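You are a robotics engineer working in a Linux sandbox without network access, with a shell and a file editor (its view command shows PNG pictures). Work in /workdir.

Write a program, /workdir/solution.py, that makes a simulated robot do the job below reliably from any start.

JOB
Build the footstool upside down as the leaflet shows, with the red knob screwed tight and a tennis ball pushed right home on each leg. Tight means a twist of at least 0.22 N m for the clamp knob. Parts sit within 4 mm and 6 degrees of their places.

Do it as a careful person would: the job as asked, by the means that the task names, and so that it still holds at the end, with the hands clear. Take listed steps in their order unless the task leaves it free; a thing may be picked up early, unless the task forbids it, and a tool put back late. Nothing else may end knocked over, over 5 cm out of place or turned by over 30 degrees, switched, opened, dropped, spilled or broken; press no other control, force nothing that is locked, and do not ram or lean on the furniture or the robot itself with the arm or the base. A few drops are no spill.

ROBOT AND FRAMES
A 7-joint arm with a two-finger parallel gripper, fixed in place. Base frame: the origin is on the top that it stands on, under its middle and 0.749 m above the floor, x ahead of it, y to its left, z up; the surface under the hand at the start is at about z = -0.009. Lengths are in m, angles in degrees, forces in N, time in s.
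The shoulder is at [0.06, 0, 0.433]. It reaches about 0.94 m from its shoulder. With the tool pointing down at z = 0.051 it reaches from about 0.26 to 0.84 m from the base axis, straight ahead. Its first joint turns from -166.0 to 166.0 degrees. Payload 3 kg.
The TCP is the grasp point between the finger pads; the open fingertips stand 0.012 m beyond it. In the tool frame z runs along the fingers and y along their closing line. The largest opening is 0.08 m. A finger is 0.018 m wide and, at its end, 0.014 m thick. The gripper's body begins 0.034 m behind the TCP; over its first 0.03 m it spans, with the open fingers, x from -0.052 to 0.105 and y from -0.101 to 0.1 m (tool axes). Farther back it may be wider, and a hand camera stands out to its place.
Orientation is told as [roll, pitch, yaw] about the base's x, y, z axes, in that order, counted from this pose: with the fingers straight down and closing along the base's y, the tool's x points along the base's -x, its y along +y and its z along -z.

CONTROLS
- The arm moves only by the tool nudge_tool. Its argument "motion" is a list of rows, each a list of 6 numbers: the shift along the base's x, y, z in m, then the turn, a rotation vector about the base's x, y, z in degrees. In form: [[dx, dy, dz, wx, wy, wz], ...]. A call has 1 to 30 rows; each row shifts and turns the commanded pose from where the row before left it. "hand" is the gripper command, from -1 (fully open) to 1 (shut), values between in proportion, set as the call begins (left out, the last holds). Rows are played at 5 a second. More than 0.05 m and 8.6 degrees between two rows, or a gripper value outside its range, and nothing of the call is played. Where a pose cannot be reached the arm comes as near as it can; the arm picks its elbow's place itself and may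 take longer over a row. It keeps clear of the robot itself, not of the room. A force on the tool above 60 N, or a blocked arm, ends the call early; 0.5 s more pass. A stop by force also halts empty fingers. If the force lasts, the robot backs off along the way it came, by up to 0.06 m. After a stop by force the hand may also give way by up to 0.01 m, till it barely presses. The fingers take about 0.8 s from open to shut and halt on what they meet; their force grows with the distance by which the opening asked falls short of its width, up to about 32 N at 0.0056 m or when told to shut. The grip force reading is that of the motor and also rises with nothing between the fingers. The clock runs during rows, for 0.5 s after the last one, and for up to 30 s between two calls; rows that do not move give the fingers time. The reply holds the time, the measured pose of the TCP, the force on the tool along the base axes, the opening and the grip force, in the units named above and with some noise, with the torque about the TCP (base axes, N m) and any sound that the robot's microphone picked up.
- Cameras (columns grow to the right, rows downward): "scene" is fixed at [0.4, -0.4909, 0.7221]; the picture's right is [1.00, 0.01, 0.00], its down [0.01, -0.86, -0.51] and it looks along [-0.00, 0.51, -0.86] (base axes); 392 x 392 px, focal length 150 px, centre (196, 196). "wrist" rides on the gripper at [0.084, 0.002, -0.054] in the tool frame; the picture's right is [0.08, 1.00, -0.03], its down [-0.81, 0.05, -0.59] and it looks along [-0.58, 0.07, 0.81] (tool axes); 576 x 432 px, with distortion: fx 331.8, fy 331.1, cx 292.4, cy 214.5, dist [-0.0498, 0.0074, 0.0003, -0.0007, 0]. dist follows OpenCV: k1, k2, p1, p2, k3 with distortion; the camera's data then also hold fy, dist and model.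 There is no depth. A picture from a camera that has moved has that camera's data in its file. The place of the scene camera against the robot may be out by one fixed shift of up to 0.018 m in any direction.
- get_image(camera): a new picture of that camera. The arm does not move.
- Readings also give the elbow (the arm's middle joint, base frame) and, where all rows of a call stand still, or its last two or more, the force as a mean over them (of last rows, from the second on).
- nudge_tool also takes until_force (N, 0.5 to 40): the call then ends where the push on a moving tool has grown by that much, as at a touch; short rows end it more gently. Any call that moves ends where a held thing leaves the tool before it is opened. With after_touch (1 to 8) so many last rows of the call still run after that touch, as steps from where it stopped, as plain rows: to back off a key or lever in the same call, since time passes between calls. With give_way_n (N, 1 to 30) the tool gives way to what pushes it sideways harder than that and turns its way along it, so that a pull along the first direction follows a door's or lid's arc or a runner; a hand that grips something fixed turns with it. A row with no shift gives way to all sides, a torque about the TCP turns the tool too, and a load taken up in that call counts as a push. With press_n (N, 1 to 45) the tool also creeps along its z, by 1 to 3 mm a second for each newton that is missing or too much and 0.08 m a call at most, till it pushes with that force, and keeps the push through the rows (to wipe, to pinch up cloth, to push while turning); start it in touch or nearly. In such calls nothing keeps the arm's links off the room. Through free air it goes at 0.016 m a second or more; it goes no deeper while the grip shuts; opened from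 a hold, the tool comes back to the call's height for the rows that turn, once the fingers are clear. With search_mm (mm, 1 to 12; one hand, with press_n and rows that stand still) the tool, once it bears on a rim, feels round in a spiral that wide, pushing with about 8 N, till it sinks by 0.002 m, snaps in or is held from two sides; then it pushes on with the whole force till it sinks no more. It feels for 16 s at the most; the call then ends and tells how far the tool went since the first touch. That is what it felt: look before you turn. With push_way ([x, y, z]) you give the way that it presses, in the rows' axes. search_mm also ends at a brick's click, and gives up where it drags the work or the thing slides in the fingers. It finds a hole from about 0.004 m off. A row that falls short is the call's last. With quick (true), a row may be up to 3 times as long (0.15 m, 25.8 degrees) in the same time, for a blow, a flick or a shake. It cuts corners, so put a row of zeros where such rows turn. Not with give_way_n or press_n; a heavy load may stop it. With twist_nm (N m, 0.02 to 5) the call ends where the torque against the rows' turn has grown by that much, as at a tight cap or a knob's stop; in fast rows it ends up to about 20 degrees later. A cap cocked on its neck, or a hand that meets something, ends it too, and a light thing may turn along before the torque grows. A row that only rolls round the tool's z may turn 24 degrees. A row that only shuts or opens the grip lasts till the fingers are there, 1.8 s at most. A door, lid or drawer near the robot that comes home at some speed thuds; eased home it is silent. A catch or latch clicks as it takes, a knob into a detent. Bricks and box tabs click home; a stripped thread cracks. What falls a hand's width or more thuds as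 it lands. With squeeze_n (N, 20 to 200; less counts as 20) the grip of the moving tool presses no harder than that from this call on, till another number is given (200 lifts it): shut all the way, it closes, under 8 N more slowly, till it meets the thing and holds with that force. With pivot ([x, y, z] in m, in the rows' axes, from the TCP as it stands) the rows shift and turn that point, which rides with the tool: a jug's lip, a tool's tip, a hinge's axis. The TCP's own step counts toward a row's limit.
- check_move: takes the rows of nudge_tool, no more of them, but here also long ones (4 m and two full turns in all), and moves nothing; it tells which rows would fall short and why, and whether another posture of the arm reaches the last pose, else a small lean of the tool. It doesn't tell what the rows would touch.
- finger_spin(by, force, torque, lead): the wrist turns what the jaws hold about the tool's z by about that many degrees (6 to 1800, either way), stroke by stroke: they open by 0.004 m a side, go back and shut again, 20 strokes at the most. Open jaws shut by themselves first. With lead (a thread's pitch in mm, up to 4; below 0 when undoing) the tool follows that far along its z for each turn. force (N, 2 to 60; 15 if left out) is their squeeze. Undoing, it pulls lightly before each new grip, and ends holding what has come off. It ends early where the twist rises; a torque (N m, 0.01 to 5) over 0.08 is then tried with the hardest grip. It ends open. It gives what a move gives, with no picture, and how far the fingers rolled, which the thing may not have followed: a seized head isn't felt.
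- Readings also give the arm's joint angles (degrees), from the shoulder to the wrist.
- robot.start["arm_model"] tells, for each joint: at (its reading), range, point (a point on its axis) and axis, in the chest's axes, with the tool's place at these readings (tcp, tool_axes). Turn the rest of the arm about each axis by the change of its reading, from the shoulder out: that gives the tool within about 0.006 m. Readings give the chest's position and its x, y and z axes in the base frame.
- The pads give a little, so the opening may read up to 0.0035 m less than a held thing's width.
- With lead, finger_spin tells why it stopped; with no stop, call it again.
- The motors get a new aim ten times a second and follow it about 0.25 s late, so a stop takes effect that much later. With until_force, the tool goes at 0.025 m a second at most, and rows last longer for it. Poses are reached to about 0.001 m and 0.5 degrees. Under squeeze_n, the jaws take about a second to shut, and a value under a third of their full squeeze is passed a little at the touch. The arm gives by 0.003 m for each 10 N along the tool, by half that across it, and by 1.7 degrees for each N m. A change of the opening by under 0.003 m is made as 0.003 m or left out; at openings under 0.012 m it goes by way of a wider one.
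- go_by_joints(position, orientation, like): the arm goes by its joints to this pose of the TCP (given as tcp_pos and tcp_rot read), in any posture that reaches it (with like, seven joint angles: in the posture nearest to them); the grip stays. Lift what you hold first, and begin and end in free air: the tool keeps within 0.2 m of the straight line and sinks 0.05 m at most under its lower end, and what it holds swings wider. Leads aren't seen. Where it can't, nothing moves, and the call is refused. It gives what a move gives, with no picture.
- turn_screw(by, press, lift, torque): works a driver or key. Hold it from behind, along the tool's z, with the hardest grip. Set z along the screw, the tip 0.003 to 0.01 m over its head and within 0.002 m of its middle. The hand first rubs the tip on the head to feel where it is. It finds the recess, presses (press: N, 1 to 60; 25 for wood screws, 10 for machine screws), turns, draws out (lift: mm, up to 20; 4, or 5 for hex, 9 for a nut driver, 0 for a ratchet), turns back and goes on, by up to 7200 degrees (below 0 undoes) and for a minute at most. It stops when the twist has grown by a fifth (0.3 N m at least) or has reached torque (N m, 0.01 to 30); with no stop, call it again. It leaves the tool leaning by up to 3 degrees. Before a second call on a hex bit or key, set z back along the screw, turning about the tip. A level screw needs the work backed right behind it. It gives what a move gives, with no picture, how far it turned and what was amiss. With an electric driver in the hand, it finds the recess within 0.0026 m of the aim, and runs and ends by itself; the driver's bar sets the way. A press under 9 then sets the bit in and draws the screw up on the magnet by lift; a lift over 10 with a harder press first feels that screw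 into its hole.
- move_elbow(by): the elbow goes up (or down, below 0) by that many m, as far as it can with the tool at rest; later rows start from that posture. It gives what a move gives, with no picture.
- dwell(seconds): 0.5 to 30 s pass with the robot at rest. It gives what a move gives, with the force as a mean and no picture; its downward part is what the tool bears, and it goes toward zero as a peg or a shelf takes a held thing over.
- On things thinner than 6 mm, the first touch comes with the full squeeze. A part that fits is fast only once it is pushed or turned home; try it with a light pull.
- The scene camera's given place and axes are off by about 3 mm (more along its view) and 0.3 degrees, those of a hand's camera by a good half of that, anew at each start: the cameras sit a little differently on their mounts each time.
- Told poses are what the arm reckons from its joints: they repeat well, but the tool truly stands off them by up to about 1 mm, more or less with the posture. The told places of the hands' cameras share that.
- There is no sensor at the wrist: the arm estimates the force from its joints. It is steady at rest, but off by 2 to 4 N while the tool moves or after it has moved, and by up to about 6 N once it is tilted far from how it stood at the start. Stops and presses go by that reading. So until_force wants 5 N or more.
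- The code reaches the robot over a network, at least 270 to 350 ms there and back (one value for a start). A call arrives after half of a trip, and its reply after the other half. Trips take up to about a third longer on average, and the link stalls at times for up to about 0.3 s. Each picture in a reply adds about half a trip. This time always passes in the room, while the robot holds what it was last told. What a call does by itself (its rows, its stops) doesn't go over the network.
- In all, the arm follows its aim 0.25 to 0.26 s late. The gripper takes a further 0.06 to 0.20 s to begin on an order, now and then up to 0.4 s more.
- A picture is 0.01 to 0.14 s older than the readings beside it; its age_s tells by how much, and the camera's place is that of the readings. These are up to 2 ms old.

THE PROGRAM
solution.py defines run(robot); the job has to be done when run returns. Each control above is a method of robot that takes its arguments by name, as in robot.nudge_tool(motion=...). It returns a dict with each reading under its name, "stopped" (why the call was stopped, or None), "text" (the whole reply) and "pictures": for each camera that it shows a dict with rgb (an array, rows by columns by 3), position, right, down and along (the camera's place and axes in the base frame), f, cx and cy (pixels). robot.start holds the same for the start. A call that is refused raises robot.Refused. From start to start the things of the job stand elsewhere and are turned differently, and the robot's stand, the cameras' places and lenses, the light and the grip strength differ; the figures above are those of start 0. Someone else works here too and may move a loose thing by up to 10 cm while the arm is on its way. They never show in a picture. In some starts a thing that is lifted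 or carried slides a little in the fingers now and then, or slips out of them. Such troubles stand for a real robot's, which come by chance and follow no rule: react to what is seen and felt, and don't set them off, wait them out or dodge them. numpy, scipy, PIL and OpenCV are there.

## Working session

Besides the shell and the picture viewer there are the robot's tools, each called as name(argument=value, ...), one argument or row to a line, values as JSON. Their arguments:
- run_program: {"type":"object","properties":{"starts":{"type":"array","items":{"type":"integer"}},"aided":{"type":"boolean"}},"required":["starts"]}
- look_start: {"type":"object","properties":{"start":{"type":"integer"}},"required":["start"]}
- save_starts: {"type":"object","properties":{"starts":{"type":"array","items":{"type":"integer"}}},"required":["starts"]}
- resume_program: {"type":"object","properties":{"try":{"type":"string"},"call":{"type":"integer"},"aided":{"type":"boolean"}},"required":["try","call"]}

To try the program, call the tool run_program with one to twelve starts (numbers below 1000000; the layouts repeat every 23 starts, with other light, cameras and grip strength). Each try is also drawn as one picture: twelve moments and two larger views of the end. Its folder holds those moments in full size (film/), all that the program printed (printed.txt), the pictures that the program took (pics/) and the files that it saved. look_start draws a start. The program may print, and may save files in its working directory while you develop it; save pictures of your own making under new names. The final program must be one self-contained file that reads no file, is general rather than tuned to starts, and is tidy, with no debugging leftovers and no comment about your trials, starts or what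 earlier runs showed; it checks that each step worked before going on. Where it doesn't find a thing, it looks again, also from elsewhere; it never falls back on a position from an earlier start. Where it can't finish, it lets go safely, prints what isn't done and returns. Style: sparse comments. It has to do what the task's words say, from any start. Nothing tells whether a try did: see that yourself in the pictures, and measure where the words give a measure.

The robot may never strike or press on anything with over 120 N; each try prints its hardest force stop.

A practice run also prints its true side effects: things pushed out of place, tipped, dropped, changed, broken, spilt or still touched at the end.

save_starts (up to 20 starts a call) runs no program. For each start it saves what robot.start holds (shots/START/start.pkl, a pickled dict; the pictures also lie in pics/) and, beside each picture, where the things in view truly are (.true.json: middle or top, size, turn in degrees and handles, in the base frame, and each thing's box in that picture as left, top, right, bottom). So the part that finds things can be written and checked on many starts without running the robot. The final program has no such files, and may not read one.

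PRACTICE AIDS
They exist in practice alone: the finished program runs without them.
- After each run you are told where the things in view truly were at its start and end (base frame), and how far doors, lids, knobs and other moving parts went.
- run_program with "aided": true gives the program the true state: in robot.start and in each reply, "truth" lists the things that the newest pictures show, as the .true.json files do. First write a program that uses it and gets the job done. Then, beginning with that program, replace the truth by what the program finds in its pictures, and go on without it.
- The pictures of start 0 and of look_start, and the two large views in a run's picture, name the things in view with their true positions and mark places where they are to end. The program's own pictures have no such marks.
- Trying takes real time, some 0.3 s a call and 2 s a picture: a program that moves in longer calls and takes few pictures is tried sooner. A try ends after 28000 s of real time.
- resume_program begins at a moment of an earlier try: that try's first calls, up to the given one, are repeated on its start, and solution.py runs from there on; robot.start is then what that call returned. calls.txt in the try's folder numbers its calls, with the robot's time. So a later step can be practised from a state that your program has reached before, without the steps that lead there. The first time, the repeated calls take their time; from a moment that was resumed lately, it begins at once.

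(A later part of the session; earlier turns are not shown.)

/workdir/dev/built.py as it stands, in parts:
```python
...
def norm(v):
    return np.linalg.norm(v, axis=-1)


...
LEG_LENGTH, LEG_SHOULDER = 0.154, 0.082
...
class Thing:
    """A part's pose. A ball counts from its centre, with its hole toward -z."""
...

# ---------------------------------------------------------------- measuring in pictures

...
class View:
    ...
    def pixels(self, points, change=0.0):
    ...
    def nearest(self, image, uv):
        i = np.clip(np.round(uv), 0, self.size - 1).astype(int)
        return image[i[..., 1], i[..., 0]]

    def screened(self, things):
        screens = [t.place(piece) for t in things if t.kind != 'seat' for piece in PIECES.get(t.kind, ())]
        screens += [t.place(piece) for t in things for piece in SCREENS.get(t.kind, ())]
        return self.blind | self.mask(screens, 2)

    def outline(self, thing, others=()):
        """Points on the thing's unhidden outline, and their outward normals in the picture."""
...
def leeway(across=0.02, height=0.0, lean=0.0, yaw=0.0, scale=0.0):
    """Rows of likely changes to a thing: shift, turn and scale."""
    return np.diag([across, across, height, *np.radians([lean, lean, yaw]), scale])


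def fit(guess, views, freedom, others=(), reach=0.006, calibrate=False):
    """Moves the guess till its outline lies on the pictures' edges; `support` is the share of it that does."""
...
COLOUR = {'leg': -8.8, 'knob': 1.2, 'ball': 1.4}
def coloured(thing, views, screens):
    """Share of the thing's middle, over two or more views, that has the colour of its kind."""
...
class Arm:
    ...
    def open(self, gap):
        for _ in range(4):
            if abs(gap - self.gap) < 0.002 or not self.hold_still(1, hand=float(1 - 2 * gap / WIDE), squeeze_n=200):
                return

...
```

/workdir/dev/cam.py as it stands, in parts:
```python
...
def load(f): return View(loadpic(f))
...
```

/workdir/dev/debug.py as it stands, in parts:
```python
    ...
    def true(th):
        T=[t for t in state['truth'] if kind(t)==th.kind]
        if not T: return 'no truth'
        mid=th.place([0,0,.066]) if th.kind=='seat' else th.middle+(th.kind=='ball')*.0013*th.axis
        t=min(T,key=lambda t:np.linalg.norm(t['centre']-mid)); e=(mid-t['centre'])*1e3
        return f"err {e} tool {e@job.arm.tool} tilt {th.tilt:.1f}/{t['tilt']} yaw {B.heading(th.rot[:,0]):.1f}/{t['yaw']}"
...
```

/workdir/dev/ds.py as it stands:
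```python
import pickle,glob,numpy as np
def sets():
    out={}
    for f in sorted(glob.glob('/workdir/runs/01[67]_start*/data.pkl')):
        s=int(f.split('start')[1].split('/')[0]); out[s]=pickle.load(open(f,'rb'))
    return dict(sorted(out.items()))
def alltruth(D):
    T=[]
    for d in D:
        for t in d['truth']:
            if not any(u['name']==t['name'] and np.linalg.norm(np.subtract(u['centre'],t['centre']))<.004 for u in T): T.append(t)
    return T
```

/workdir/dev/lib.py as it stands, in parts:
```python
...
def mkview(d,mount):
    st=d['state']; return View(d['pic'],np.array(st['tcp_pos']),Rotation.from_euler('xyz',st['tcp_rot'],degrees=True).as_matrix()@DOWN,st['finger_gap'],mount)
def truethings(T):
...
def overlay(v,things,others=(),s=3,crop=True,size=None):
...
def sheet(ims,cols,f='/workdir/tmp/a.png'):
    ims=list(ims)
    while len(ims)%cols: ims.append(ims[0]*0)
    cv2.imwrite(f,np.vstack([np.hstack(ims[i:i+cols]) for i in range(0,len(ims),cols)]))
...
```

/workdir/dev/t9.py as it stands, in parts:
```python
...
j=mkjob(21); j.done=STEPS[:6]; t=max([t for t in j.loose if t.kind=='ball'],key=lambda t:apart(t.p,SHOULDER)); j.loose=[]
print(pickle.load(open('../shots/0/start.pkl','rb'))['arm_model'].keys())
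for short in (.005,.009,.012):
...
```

save_starts(
  starts=[120,121,122,123,124,125,126,127,128,129,130,131,132,133,134,135,136,137,138,139],
)

```text
shots/120: start.pkl, pics/000_scene.true.json, pics/000_wrist.true.json
shots/121: start.pkl, pics/000_scene.true.json, pics/000_wrist.true.json
shots/122: start.pkl, pics/000_scene.true.json, pics/000_wrist.true.json
shots/123: start.pkl, pics/000_scene.true.json, pics/000_wrist.true.json
shots/124: start.pkl, pics/000_scene.true.json, pics/000_wrist.true.json
shots/125: start.pkl, pics/000_scene.true.json, pics/000_wrist.true.json
shots/126: start.pkl, pics/000_scene.true.json, pics/000_wrist.true.json
shots/127: start.pkl, pics/000_scene.true.json, pics/000_wrist.true.json
shots/128: start.pkl, pics/000_scene.true.json, pics/000_wrist.true.json
shots/129: start.pkl, pics/000_scene.true.json, pics/000_wrist.true.json
shots/130: start.pkl, pics/000_scene.true.json, pics/000_wrist.true.json
shots/131: start.pkl, pics/000_scene.true.json, pics/000_wrist.true.json
shots/132: start.pkl, pics/000_scene.true.json, pics/000_wrist.true.json
shots/133: start.pkl, pics/000_scene.true.json, pics/000_wrist.true.json
shots/134: start.pkl, pics/000_scene.true.json, pics/000_wrist.true.json
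shots/135: start.pkl, pics/000_scene.true.json, pics/000_wrist.true.json
shots/136: start.pkl, pics/000_scene.true.json, pics/000_wrist.true.json
shots/137: start.pkl, pics/000_scene.true.json, pics/000_wrist.true.json
shots/138: start.pkl, pics/000_scene.true.json, pics/000_wrist.true.json
shots/139: start.pkl, pics/000_scene.true.json, pics/000_wrist.true.json
```

save_starts(
  starts=[140,141,142,143,144,145,146,147,148,149,150,151,152,153,154,155,156,157,158,159],
)

```text
shots/140: start.pkl, pics/000_scene.true.json, pics/000_wrist.true.json
shots/141: start.pkl, pics/000_scene.true.json, pics/000_wrist.true.json
shots/142: start.pkl, pics/000_scene.true.json, pics/000_wrist.true.json
shots/143: start.pkl, pics/000_scene.true.json, pics/000_wrist.true.json
shots/144: start.pkl, pics/000_scene.true.json, pics/000_wrist.true.json
shots/145: start.pkl, pics/000_scene.true.json, pics/000_wrist.true.json
shots/146: start.pkl, pics/000_scene.true.json, pics/000_wrist.true.json
shots/147: start.pkl, pics/000_scene.true.json, pics/000_wrist.true.json
shots/148: start.pkl, pics/000_scene.true.json, pics/000_wrist.true.json
shots/149: start.pkl, pics/000_scene.true.json, pics/000_wrist.true.json
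shots/150: start.pkl, pics/000_scene.true.json, pics/000_wrist.true.json
shots/151: start.pkl, pics/000_scene.true.json, pics/000_wrist.true.json
shots/152: start.pkl, pics/000_scene.true.json, pics/000_wrist.true.json
shots/153: start.pkl, pics/000_scene.true.json, pics/000_wrist.true.json
shots/154: start.pkl, pics/000_scene.true.json, pics/000_wrist.true.json
start 155: the simulator could not run this start; take another
shots/156: start.pkl, pics/000_scene.true.json, pics/000_wrist.true.json
shots/157: start.pkl, pics/000_scene.true.json, pics/000_wrist.true.json
shots/158: start.pkl, pics/000_scene.true.json, pics/000_wrist.true.json
shots/159: start.pkl, pics/000_scene.true.json, pics/000_wrist.true.json
```

save_starts(
  starts=[160,161,162,163,164,165,166,167,168,169,170,171,172,173,174,175,176,177,178,179],
)

```text
shots/160: start.pkl, pics/000_scene.true.json, pics/000_wrist.true.json
shots/161: start.pkl, pics/000_scene.true.json, pics/000_wrist.true.json
shots/162: start.pkl, pics/000_scene.true.json, pics/000_wrist.true.json
shots/163: start.pkl, pics/000_scene.true.json, pics/000_wrist.true.json
shots/164: start.pkl, pics/000_scene.true.json, pics/000_wrist.true.json
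shots/165: start.pkl, pics/000_scene.true.json, pics/000_wrist.true.json
shots/166: start.pkl, pics/000_scene.true.json, pics/000_wrist.true.json
shots/167: start.pkl, pics/000_scene.true.json, pics/000_wrist.true.json
shots/168: start.pkl, pics/000_scene.true.json, pics/000_wrist.true.json
shots/169: start.pkl, pics/000_scene.true.json, pics/000_wrist.true.json
shots/170: start.pkl, pics/000_scene.true.json, pics/000_wrist.true.json
shots/171: start.pkl, pics/000_scene.true.json, pics/000_wrist.true.json
shots/172: start.pkl, pics/000_scene.true.json, pics/000_wrist.true.json
shots/173: start.pkl, pics/000_scene.true.json, pics/000_wrist.true.json
shots/174: start.pkl, pics/000_scene.true.json, pics/000_wrist.true.json
shots/175: start.pkl, pics/000_scene.true.json, pics/000_wrist.true.json
shots/176: start.pkl, pics/000_scene.true.json, pics/000_wrist.true.json
shots/177: start.pkl, pics/000_scene.true.json, pics/000_wrist.true.json
start 178: the simulator could not run this start; take another
shots/179: start.pkl, pics/000_scene.true.json, pics/000_wrist.true.json
```

```bash
cd /workdir/dev; cat > t23.py <<'E'
from lib import *
import sys,json,pickle
from multiprocessing import Pool
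def one(d):
    st=pickle.load(open(d+'/start.pkl','rb')); v=mkview(dict(state=st,pic=st['pictures']['wrist']),np.zeros(6))
    T=json.load(open(d+'/pics/000_wrist.true.json'))['things']; k=np.mean([t['size'][2] for t in T if 'leg' in t['name']])/LEG_LENGTH
    A=[replace(t,scale=k) for t in truethings(T) if t.kind!='leaflet']; out=[]
    for t,u in zip(A,[u for u in T if u['name'].split()[-1] not in('tray','leaflet')]):
        O=[o for o in A if o is not t]+[Thing('cup',o.p) for o in A if o.kind=='leg']
        if t.kind not in sys.argv or 'box' not in u or v.nearest(v.screened(O),v.pixels(t.middle)) or len(v.outline(t,O)[0])<20 or norm(t.p-v.eye)>.55: continue
        f=fit(t,[v],leeway(.004,.001,yaw=2*(t.kind in('seat','brace'))),O)
        out.append((t.kind,f.support,float(coloured(f,[v,v],O)),int(d.split('/')[-1]),overlay(v,[f],O,size=(160,160))))
    return out
R=sum(Pool(4).map(one,glob.glob('/workdir/shots/*')),[]); ims=[]
for kind in sys.argv[1:]:
    X=[r for r in R if r[0]==kind]
    for c,name in((1,'support'),(2,'colour'))[:1+(kind in COLOUR)]:
        X.sort(key=lambda r:r[c]); print(kind,name,len(X),np.percentile([r[c] for r in X],[5,15,50]),[(r[3],round(float(r[c]),2)) for r in X[:8]]); ims+=[r[4] for r in X[:8]]
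sheet(ims,8)
E
python3 t23.py ball knob leg brace seat
```

```text
ball support 173 [0.61 0.76 0.96] [(100, 0.2), (147, 0.34), (134, 0.38), (143, 0.39), (106, 0.41), (123, 0.51), (141, 0.57), (138, 0.59)]
ball colour 173 [0.67 0.83 0.92] [(100, 0.0), (143, 0.42), (173, 0.42), (106, 0.5), (19, 0.5), (128, 0.58), (170, 0.58), (129, 0.58)]
knob support 14 [0.96 0.97 1.  ] [(113, 0.95), (3, 0.97), (10, 0.97), (19, 0.97), (166, 0.98), (174, 1.0), (162, 1.0), (137, 1.0)]
knob colour 14 [0.85 1.   1.  ] [(3, 0.58), (113, 1.0), (10, 1.0), (19, 1.0), (166, 1.0), (174, 1.0), (162, 1.0), (137, 1.0)]
leg support 88 [0.75 0.83 0.95] [(12, 0.0), (114, 0.0), (100, 0.39), (123, 0.68), (8, 0.75), (8, 0.75), (112, 0.76), (9, 0.77)]
leg colour 88 [0.25 0.33 0.67] [(12, 0.0), (114, 0.0), (8, 0.17), (153, 0.17), (100, 0.25), (16, 0.25), (145, 0.25), (141, 0.25)]
brace support 2 [0.96 0.96 0.96] [(10, 0.96), (16, 0.96)]
seat support 42 [1. 1. 1.] [(123, 0.52), (119, 0.99), (174, 1.0), (134, 1.0), (108, 1.0), (165, 1.0), (102, 1.0), (5, 1.0)]
```

View /workdir/tmp/a.png

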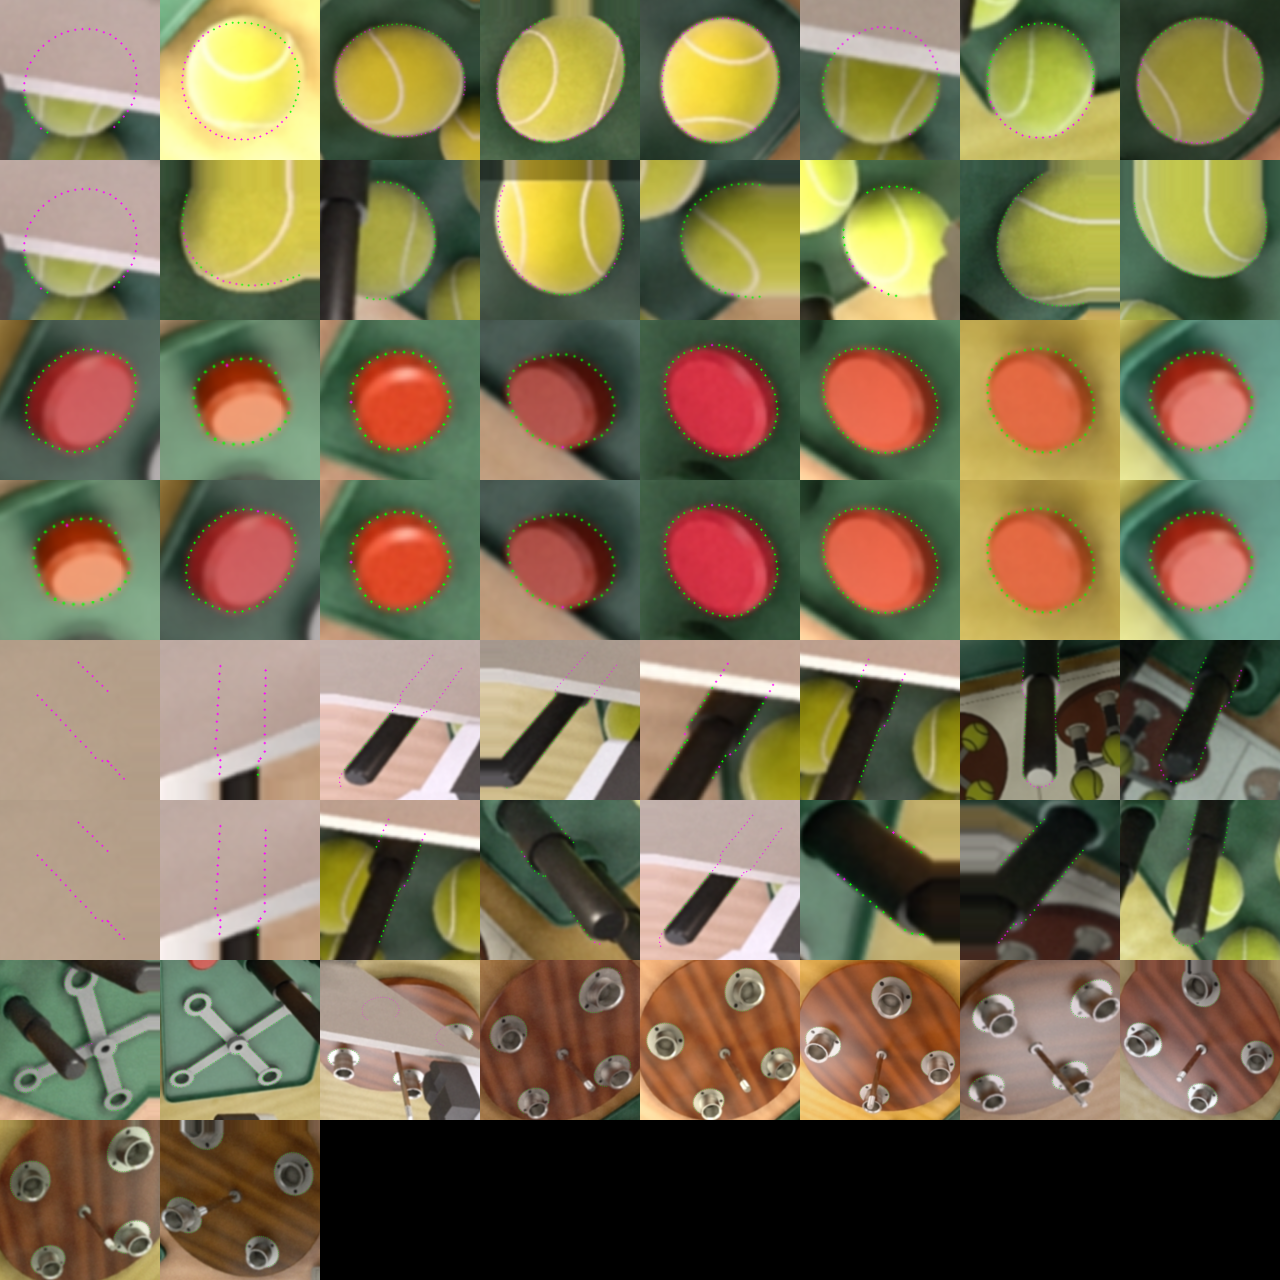

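```bash
cd /workdir/dev; wc -l src/*.py
```

```text
   88 src/1_geometry.py
   92 src/2_parts.py
  150 src/3_vision.py
  203 src/4_search.py
  272 src/5_arm.py
  618 src/6_job.py
 1423 total
```

```bash
cd /workdir/dev; cat src/1_geometry.py src/2_parts.py src/3_vision.py
```

```text
"""Builds the footstool upside down: four legs, the cross brace, the clamp knob, four tennis balls."""
from contextlib import suppress
from dataclasses import dataclass, field, replace
from functools import cached_property
from itertools import product

import cv2
import numpy as np
from scipy.linalg import block_diag
from scipy.spatial.transform import Rotation

UP = np.array([0.0, 0.0, 1.0])
DOWN = np.diag([-1.0, 1.0, -1.0])


# ---------------------------------------------------------------- geometry

def norm(v):
    return np.linalg.norm(v, axis=-1)


def unit(v):
    return v / np.maximum(norm(v), 1e-12)[..., None]


def dot(a, b):
    return np.sum(a * b, -1)


def apart(a, b):
    """Distance as seen from above."""
    return norm((a - b)[..., :2])


def at_height(p, z):
    return np.array([p[0], p[1], z])


def heading(v):
    return np.degrees(np.arctan2(v[..., 1], v[..., 0]))


def between(a, b):
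    return np.degrees(np.arccos(np.clip(dot(a, b), -1, 1)))


def turn(axis, degrees):
    a = np.radians(degrees)
    i, j = (axis + 1) % 3, (axis + 2) % 3
    m = np.zeros(np.shape(a) + (3, 3))
    m[..., axis, axis] = 1
    m[..., i, i] = m[..., j, j] = np.cos(a)
    m[..., j, i] = np.sin(a)
    m[..., i, j] = -np.sin(a)
    return m


def rotation(vector):
    return Rotation.from_rotvec(vector).as_matrix()


def turned(a, b):
    """The rotation vector, in degrees, from axes a to axes b."""
    return Rotation.from_matrix(b @ np.swapaxes(a, -1, -2)).as_rotvec(degrees=True)


def swing(a, b):
    """The shortest rotation that takes direction a to direction b."""
    return rotation(unit(np.cross(a, b) + [1e-9, 0, 0]) * np.radians(between(a, b))[..., None])


def attitude(yaw, pitch):
    """Tool axes for a yaw and a lean about the closing line."""
    return turn(2, yaw) @ turn(1, pitch) @ DOWN


def circle(radius, z=0.0, count=48, start=0.0):
    return turn(2, start + np.arange(count) * 360 / count) @ np.array([radius, 0, z])


def sphere(count):
    """Evenly spread directions."""
    i = np.arange(count)
    return turn(2, 137.508 * i) @ turn(1, np.degrees(np.arccos(1 - 2 * i / (count - 1)))) @ UP


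def combinations(*axes):
    return [a.ravel() for a in np.meshgrid(*axes, indexing='ij')]
# ---------------------------------------------------------------- the parts, at scale 1, from the middle of their feet

SOCKETS = circle(0.0884, count=4, start=45)
SEAT_RADIUS, SEAT_TOP, SOCKET_FLOOR, SOCKET_RIM, ROD_TOP = 0.13, 0.02, 0.023, 0.053, 0.132
LEG_LENGTH, LEG_SHOULDER = 0.154, 0.082
BRACE_HEIGHT = 0.015
KNOB_HEIGHT = 0.022
BALL_RADIUS, BALL_MIDDLE = 0.0312, 0.0285
TRAY_FLOOR = 0.004
HOLDERS = {'cup': (0.024, 0.018), 'peg': (0.016, 0.008)}  # height and radius; legs and balls come in these
LEAFLET = np.array([0.203, 0.093, 0.256])  # half width, half depth, height; it leans back toward +y


def lathe(*profile):
    return np.vstack([circle(radius, z) for radius, z in profile])


def block(xs, ys, zs):
    return np.stack(combinations(xs, ys, zs), -1)


def brace_pieces():
    section = block([0.01, 0.017], [0], [0.008])
    ring = [np.vstack([section @ turn(2, a + step).T for step in (0, 10, 20)]) for a in range(0, 360, 20)]
    arm = block([0, 0.075], [-0.0085, 0.0085], [0.0065])
    return ([lathe((0.012, 0.007), (0.012, BRACE_HEIGHT))] + [arm @ turn(2, heading(s)).T for s in SOCKETS]
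            + [piece + s for s in SOCKETS for piece in ring])


# Each outline is that of a union of convex pieces. The seat is known by its sockets' flanges.
PIECES = {
    'seat': [circle(0.026, SOCKET_FLOOR) + s for s in SOCKETS],
    'leg': [lathe((0.0108, 0), (0.0118, 0.002), (0.0118, LEG_SHOULDER)),
            lathe((0.009, LEG_SHOULDER), (0.009, 0.1503), (0.0065, LEG_LENGTH))],
    'brace': brace_pieces(),
    'knob': [lathe((0.0164, 0.006), (0.0164, 0.019), (0.013, KNOB_HEIGHT)), lathe((0.008, 0), (0.008, 0.006))],
    'ball': [lathe(*[(BALL_RADIUS * np.sin(a), BALL_RADIUS * np.cos(a)) for a in np.linspace(0, np.pi, 25)])],
}
# Pieces that hide what is behind them, but give no clear outline.
SCREENS = {
    'cup': [lathe((0.016, 0), (0.016, 0.024))],
    'seat': [lathe((0.016, SEAT_TOP), (0.016, SOCKET_RIM)) + s for s in SOCKETS]
    + [lathe((0.004, SEAT_TOP), (0.004, ROD_TOP))],
}
# Round-ended rods (from, to, radius) that cover a part as an obstacle.
RODS = {
    'seat': [(s + UP * SEAT_TOP, s + UP * 0.042, 0.018) for s in SOCKETS] + [(UP * SEAT_TOP, UP * 0.128, 0.005)],
    'leg': [(UP * 0.01, UP * 0.144, 0.011)],
    'brace': [(1.06 * s + UP * 0.006, -1.06 * s + UP * 0.006, 0.011) for s in SOCKETS[:2]],
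    'knob': [(UP * 0.012, UP * 0.012, 0.017)],
    'ball': [(UP * 0, UP * 0, 0.032)],
}
MIDDLE = {'seat': SEAT_TOP, 'leg': LEG_LENGTH / 2, 'brace': BRACE_HEIGHT / 2, 'knob': KNOB_HEIGHT / 2, 'ball': 0.0}


@dataclass(eq=False)
class Thing:
    """A part's pose. A ball counts from its centre, with its hole toward -z."""
    kind: str
    p: np.ndarray
    rot: np.ndarray = field(default_factory=lambda: np.eye(3))
    scale: float = 1.0
    support: float = 0.0

    def place(self, points):
        return self.p + self.scale * np.asarray(points) @ self.rot.T

    @property
    def axis(self):
        return self.rot[:, 2]

    @property
    def tilt(self):
        return between(self.axis, UP)

    @property
    def middle(self):
        return self.place(UP * MIDDLE[self.kind])

    @property
    def hull(self):
        return self.place(np.vstack([*PIECES[self.kind], np.zeros(3)]))

    def moved(self, rot, shift):
        return replace(self, p=rot @ self.p + shift, rot=rot @ self.rot)

    def varied(self, change):
        return replace(self, p=self.p + change[:3], rot=rotation(change[3:6]) @ self.rot, scale=self.scale + change[6])


def best(things):
    return max(things, key=lambda thing: thing.support, default=None)
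# ---------------------------------------------------------------- measuring in pictures

FINGER = [block([-0.011, 0.011], [-0.001, 0.016], [-0.013, 0.013]),
          np.vstack([block([-0.011, 0.011], [0, 0.017], [0.012]), block([-0.013, 0.013], [0, 0.029], [-0.025, -0.04])])]


class View:
    """A picture of the wrist camera. `mount` corrects the camera's told place and axes; all views share it."""

    def __init__(self, picture, tcp, tool, gap, mount):
        self.rgb = cv2.GaussianBlur(np.asarray(picture['rgb'], np.float32), (0, 0), 0.7)
        self.size = np.array(self.rgb.shape[1::-1])
        self.told_eye = np.array(picture['position'], float)
        axes = np.array([picture['right'], picture['down'], picture['along']], float).T
        self.told_axes = Rotation.from_matrix(axes).as_matrix()
        self.focal = np.array([picture['f'], picture.get('fy', picture['f'])])
        self.centre = np.array([picture['cx'], picture['cy']]) - 0.5
        self.distortion = picture.get('dist', np.zeros(5))
        self.tcp, self.tool, self.mount = tcp, tool, mount
        self.fingers = [tcp + ((f + [0, gap / 2, 0]) * [1, side, 1]) @ tool.T for f in FINGER for side in (-1, 1)]

    @property
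    def eye(self):
        return self.told_eye + self.told_axes @ self.mount[:3]

    def pixels(self, points, change=0.0):
        mount = self.mount + change
        c = ((points - self.told_eye) @ self.told_axes - mount[:3]) @ rotation(mount[3:])
        x, y = (c[..., i] / np.maximum(c[..., 2], 0.01) for i in (0, 1))
        k1, k2, p1, p2, k3 = self.distortion
        r = np.minimum(x * x + y * y, 2.0)
        gain = 1 + r * (k1 + r * (k2 + r * k3)) + 2 * (p1 * y + p2 * x)
        return np.stack([x * gain + p2 * r, y * gain + p1 * r], -1) * self.focal + self.centre

    def mask(self, pieces, margin=0):
        mask = np.zeros(self.rgb.shape[:2], np.uint8)
        for piece in pieces:
            cv2.fillConvexPoly(mask, cv2.convexHull(np.round(self.pixels(piece)).astype(np.int32)), 1)
        return cv2.dilate(mask, np.ones((2 * margin + 1,) * 2, np.uint8)) > 0

    @cached_property
    def blind(self):
        blind = self.mask(self.fingers, 4)
        blind[:3] = blind[-3:] = blind[:, :3] = blind[:, -3:] = True
        return blind

    @cached_property
    def cues(self):
        """For each kind a picture that is higher by about 1 or more on such a thing than around it."""
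        light = np.log(self.rgb + 10)
        r, g, b = np.moveaxis(light, -1, 0)
        metal = (light.min(-1) - 0.6 * light.max(-1)) / 0.25
        detail = np.abs(b - cv2.GaussianBlur(b, (0, 0), 3))
        return {'ball': (g - b - 1.5 * np.maximum(r - g, 0) - 1.5 * np.maximum(g - r - 0.15, 0)) / 0.35,
                'knob': (r - g - 0.5 * np.abs(g - b)) / 0.3,
                'leg': (0.4 * light.min(-1) - 1.1 * light.max(-1) - np.maximum(2.5 * (g - r), r - g)) / 0.4,
                'leaflet': np.minimum(light.min(-1) - np.maximum(light.max(-1), np.median(r) - 0.4), -0.15) / 0.2,
                'print': np.minimum(cv2.GaussianBlur(np.minimum(detail, 0.2), (0, 0), 8) / 0.08, 1),
                'brace': metal, 'seat': metal}

    def nearest(self, image, uv):
        i = np.clip(np.round(uv), 0, self.size - 1).astype(int)
        return image[i[..., 1], i[..., 0]]

    def screened(self, things):
        screens = [t.place(piece) for t in things if t.kind != 'seat' for piece in PIECES.get(t.kind, ())]
        screens += [t.place(piece) for t in things for piece in SCREENS.get(t.kind, ())]
        return self.blind | self.mask(screens, 2)

    def outline(self, thing, others=()):
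        """Points on the thing's unhidden outline, and their outward normals in the picture."""
        pieces = [thing.place(piece) for piece in PIECES[thing.kind]]
        points, normals = [], []
        for piece in pieces:
            uv = self.pixels(piece)
            order = cv2.convexHull(uv.astype(np.float32), returnPoints=False)[:, 0]
            order = np.append(order, order[0])
            sides = np.diff(uv[order], axis=0)
            run = np.append(0, np.cumsum(norm(sides)))
            stations = np.arange(min(1.5, run[-1] / 2), run[-1], 3.0)
            points.append(np.stack([np.interp(stations, run, c) for c in piece[order].T], -1))
            normals.append(unit(sides[np.searchsorted(run, stations) - 1])[:, ::-1] * [1, -1])
        points, normals = np.vstack(points), np.vstack(normals)
        uv = self.pixels(points)
        hidden = self.nearest(self.screened([*others] + [thing] * (thing.kind == 'seat')), uv)
        hidden |= self.nearest(self.mask(pieces), uv + 2 * normals)
        return points[~hidden], normals[~hidden]

    def edges(self, kind, uv, normals, reach):
        """For each point, how far along its normal an edge of that kind of thing lies (NaN: nowhere)."""
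        steps = np.arange(-reach - 3, reach + 3.1, 0.5)
        where = (uv[:, None] + steps[:, None] * normals[:, None]).astype(np.float32)
        colour, cue = (cv2.remap(image, where, None, cv2.INTER_CUBIC, borderMode=cv2.BORDER_REPLICATE)
                       for image in (self.rgb, self.cues[kind]))
        slope = norm(colour[:, 7:-5] - colour[:, 5:-7])
        total = np.cumsum(cue, 1)
        fall = (total[:, 5:-7] - total[:, :-12] - total[:, 11:-1] + total[:, 6:-6]) / 5
        before, here, after = slope[:, :-2], slope[:, 1:-1], slope[:, 2:]
        steps, fall = steps[7:-7], fall[:, 1:-1]
        merit = np.sqrt(here) * np.minimum(fall, 1.5) * np.exp(-(steps / reach) ** 2)
        merit *= (here >= before) & (here > after) & (here > 3) & (fall > 0.2)
        peak = steps + 0.25 * (after - before) / np.maximum(2 * here - before - after, 1e-6)
        return np.where(merit.max(1) > 0, peak[np.arange(len(uv)), merit.argmax(1)], np.nan)


def leeway(across=0.02, height=0.0, lean=0.0, yaw=0.0, scale=0.0):
    """Rows of likely changes to a thing: shift, turn and scale."""
    return np.diag([across, across, height, *np.radians([lean, lean, yaw]), scale])


def fit(guess, views, freedom, others=(), reach=0.006, calibrate=False):
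    """Moves the guess till its outline lies on the pictures' edges; `support` is the share of it that does."""
    mount, swell = slice(7, 13), 13  # blur makes an outline look a little wider or narrower all round
    free = block_diag(freedom, calibrate * np.diag([0.002, 0.002, 0.003, 0.003, 0.003, 0.003]), 0.5)
    free = free[free.any(1)]
    x = np.zeros(len(free))
    support = 0.0
    for narrowing in (1, 1, 0.6, 0.35, 0.2, 0):
        thing = guess.varied(x @ free)
        matches, wanted = [], 0
        for view in views:
            points, normals = view.outline(thing, others)
            if len(points) < 8:
                continue
            uv = view.pixels(points, (x @ free)[mount])
            width = np.clip(round(narrowing * reach * view.focal[0] / norm(thing.middle - view.eye)), 3, 30)
            offsets = view.edges(thing.kind, uv, normals, width)
            ok = np.isfinite(offsets)
            local = (points[ok] - thing.p) @ thing.rot / thing.scale
            matches.append((view, local, normals[ok], dot(uv, normals)[ok] + offsets[ok], np.full(ok.sum(), width / 4)))
            wanted += len(points)
        if sum(len(match[1]) for match in matches) < 10:
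            return replace(guess, support=0.0)

        def misses(x):
            change = x @ free
            trial = guess.varied(change)
            return np.concatenate([dot(view.pixels(trial.place(local), change[mount]), normals) + change[swell] - goal
                                   for view, local, normals, goal, _ in matches])

        tolerance = np.concatenate([match[4] for match in matches])
        miss = misses(x)
        slopes = np.stack([misses(x + 1e-3 * e) - miss for e in np.eye(len(x))], -1) / 1e-3
        for _ in range(6):
            weighted = slopes.T * 0.25 / (1 + (miss / tolerance) ** 2)
            step = np.linalg.solve(weighted @ slopes + np.eye(len(x)), -weighted @ miss - x)
            x, miss = x + step, miss + slopes @ step
        support = np.sum(np.abs(miss) < 1.3) / wanted
    views[0].mount += (x @ free)[mount]
    return replace(guess.varied(x @ free), support=support)
```

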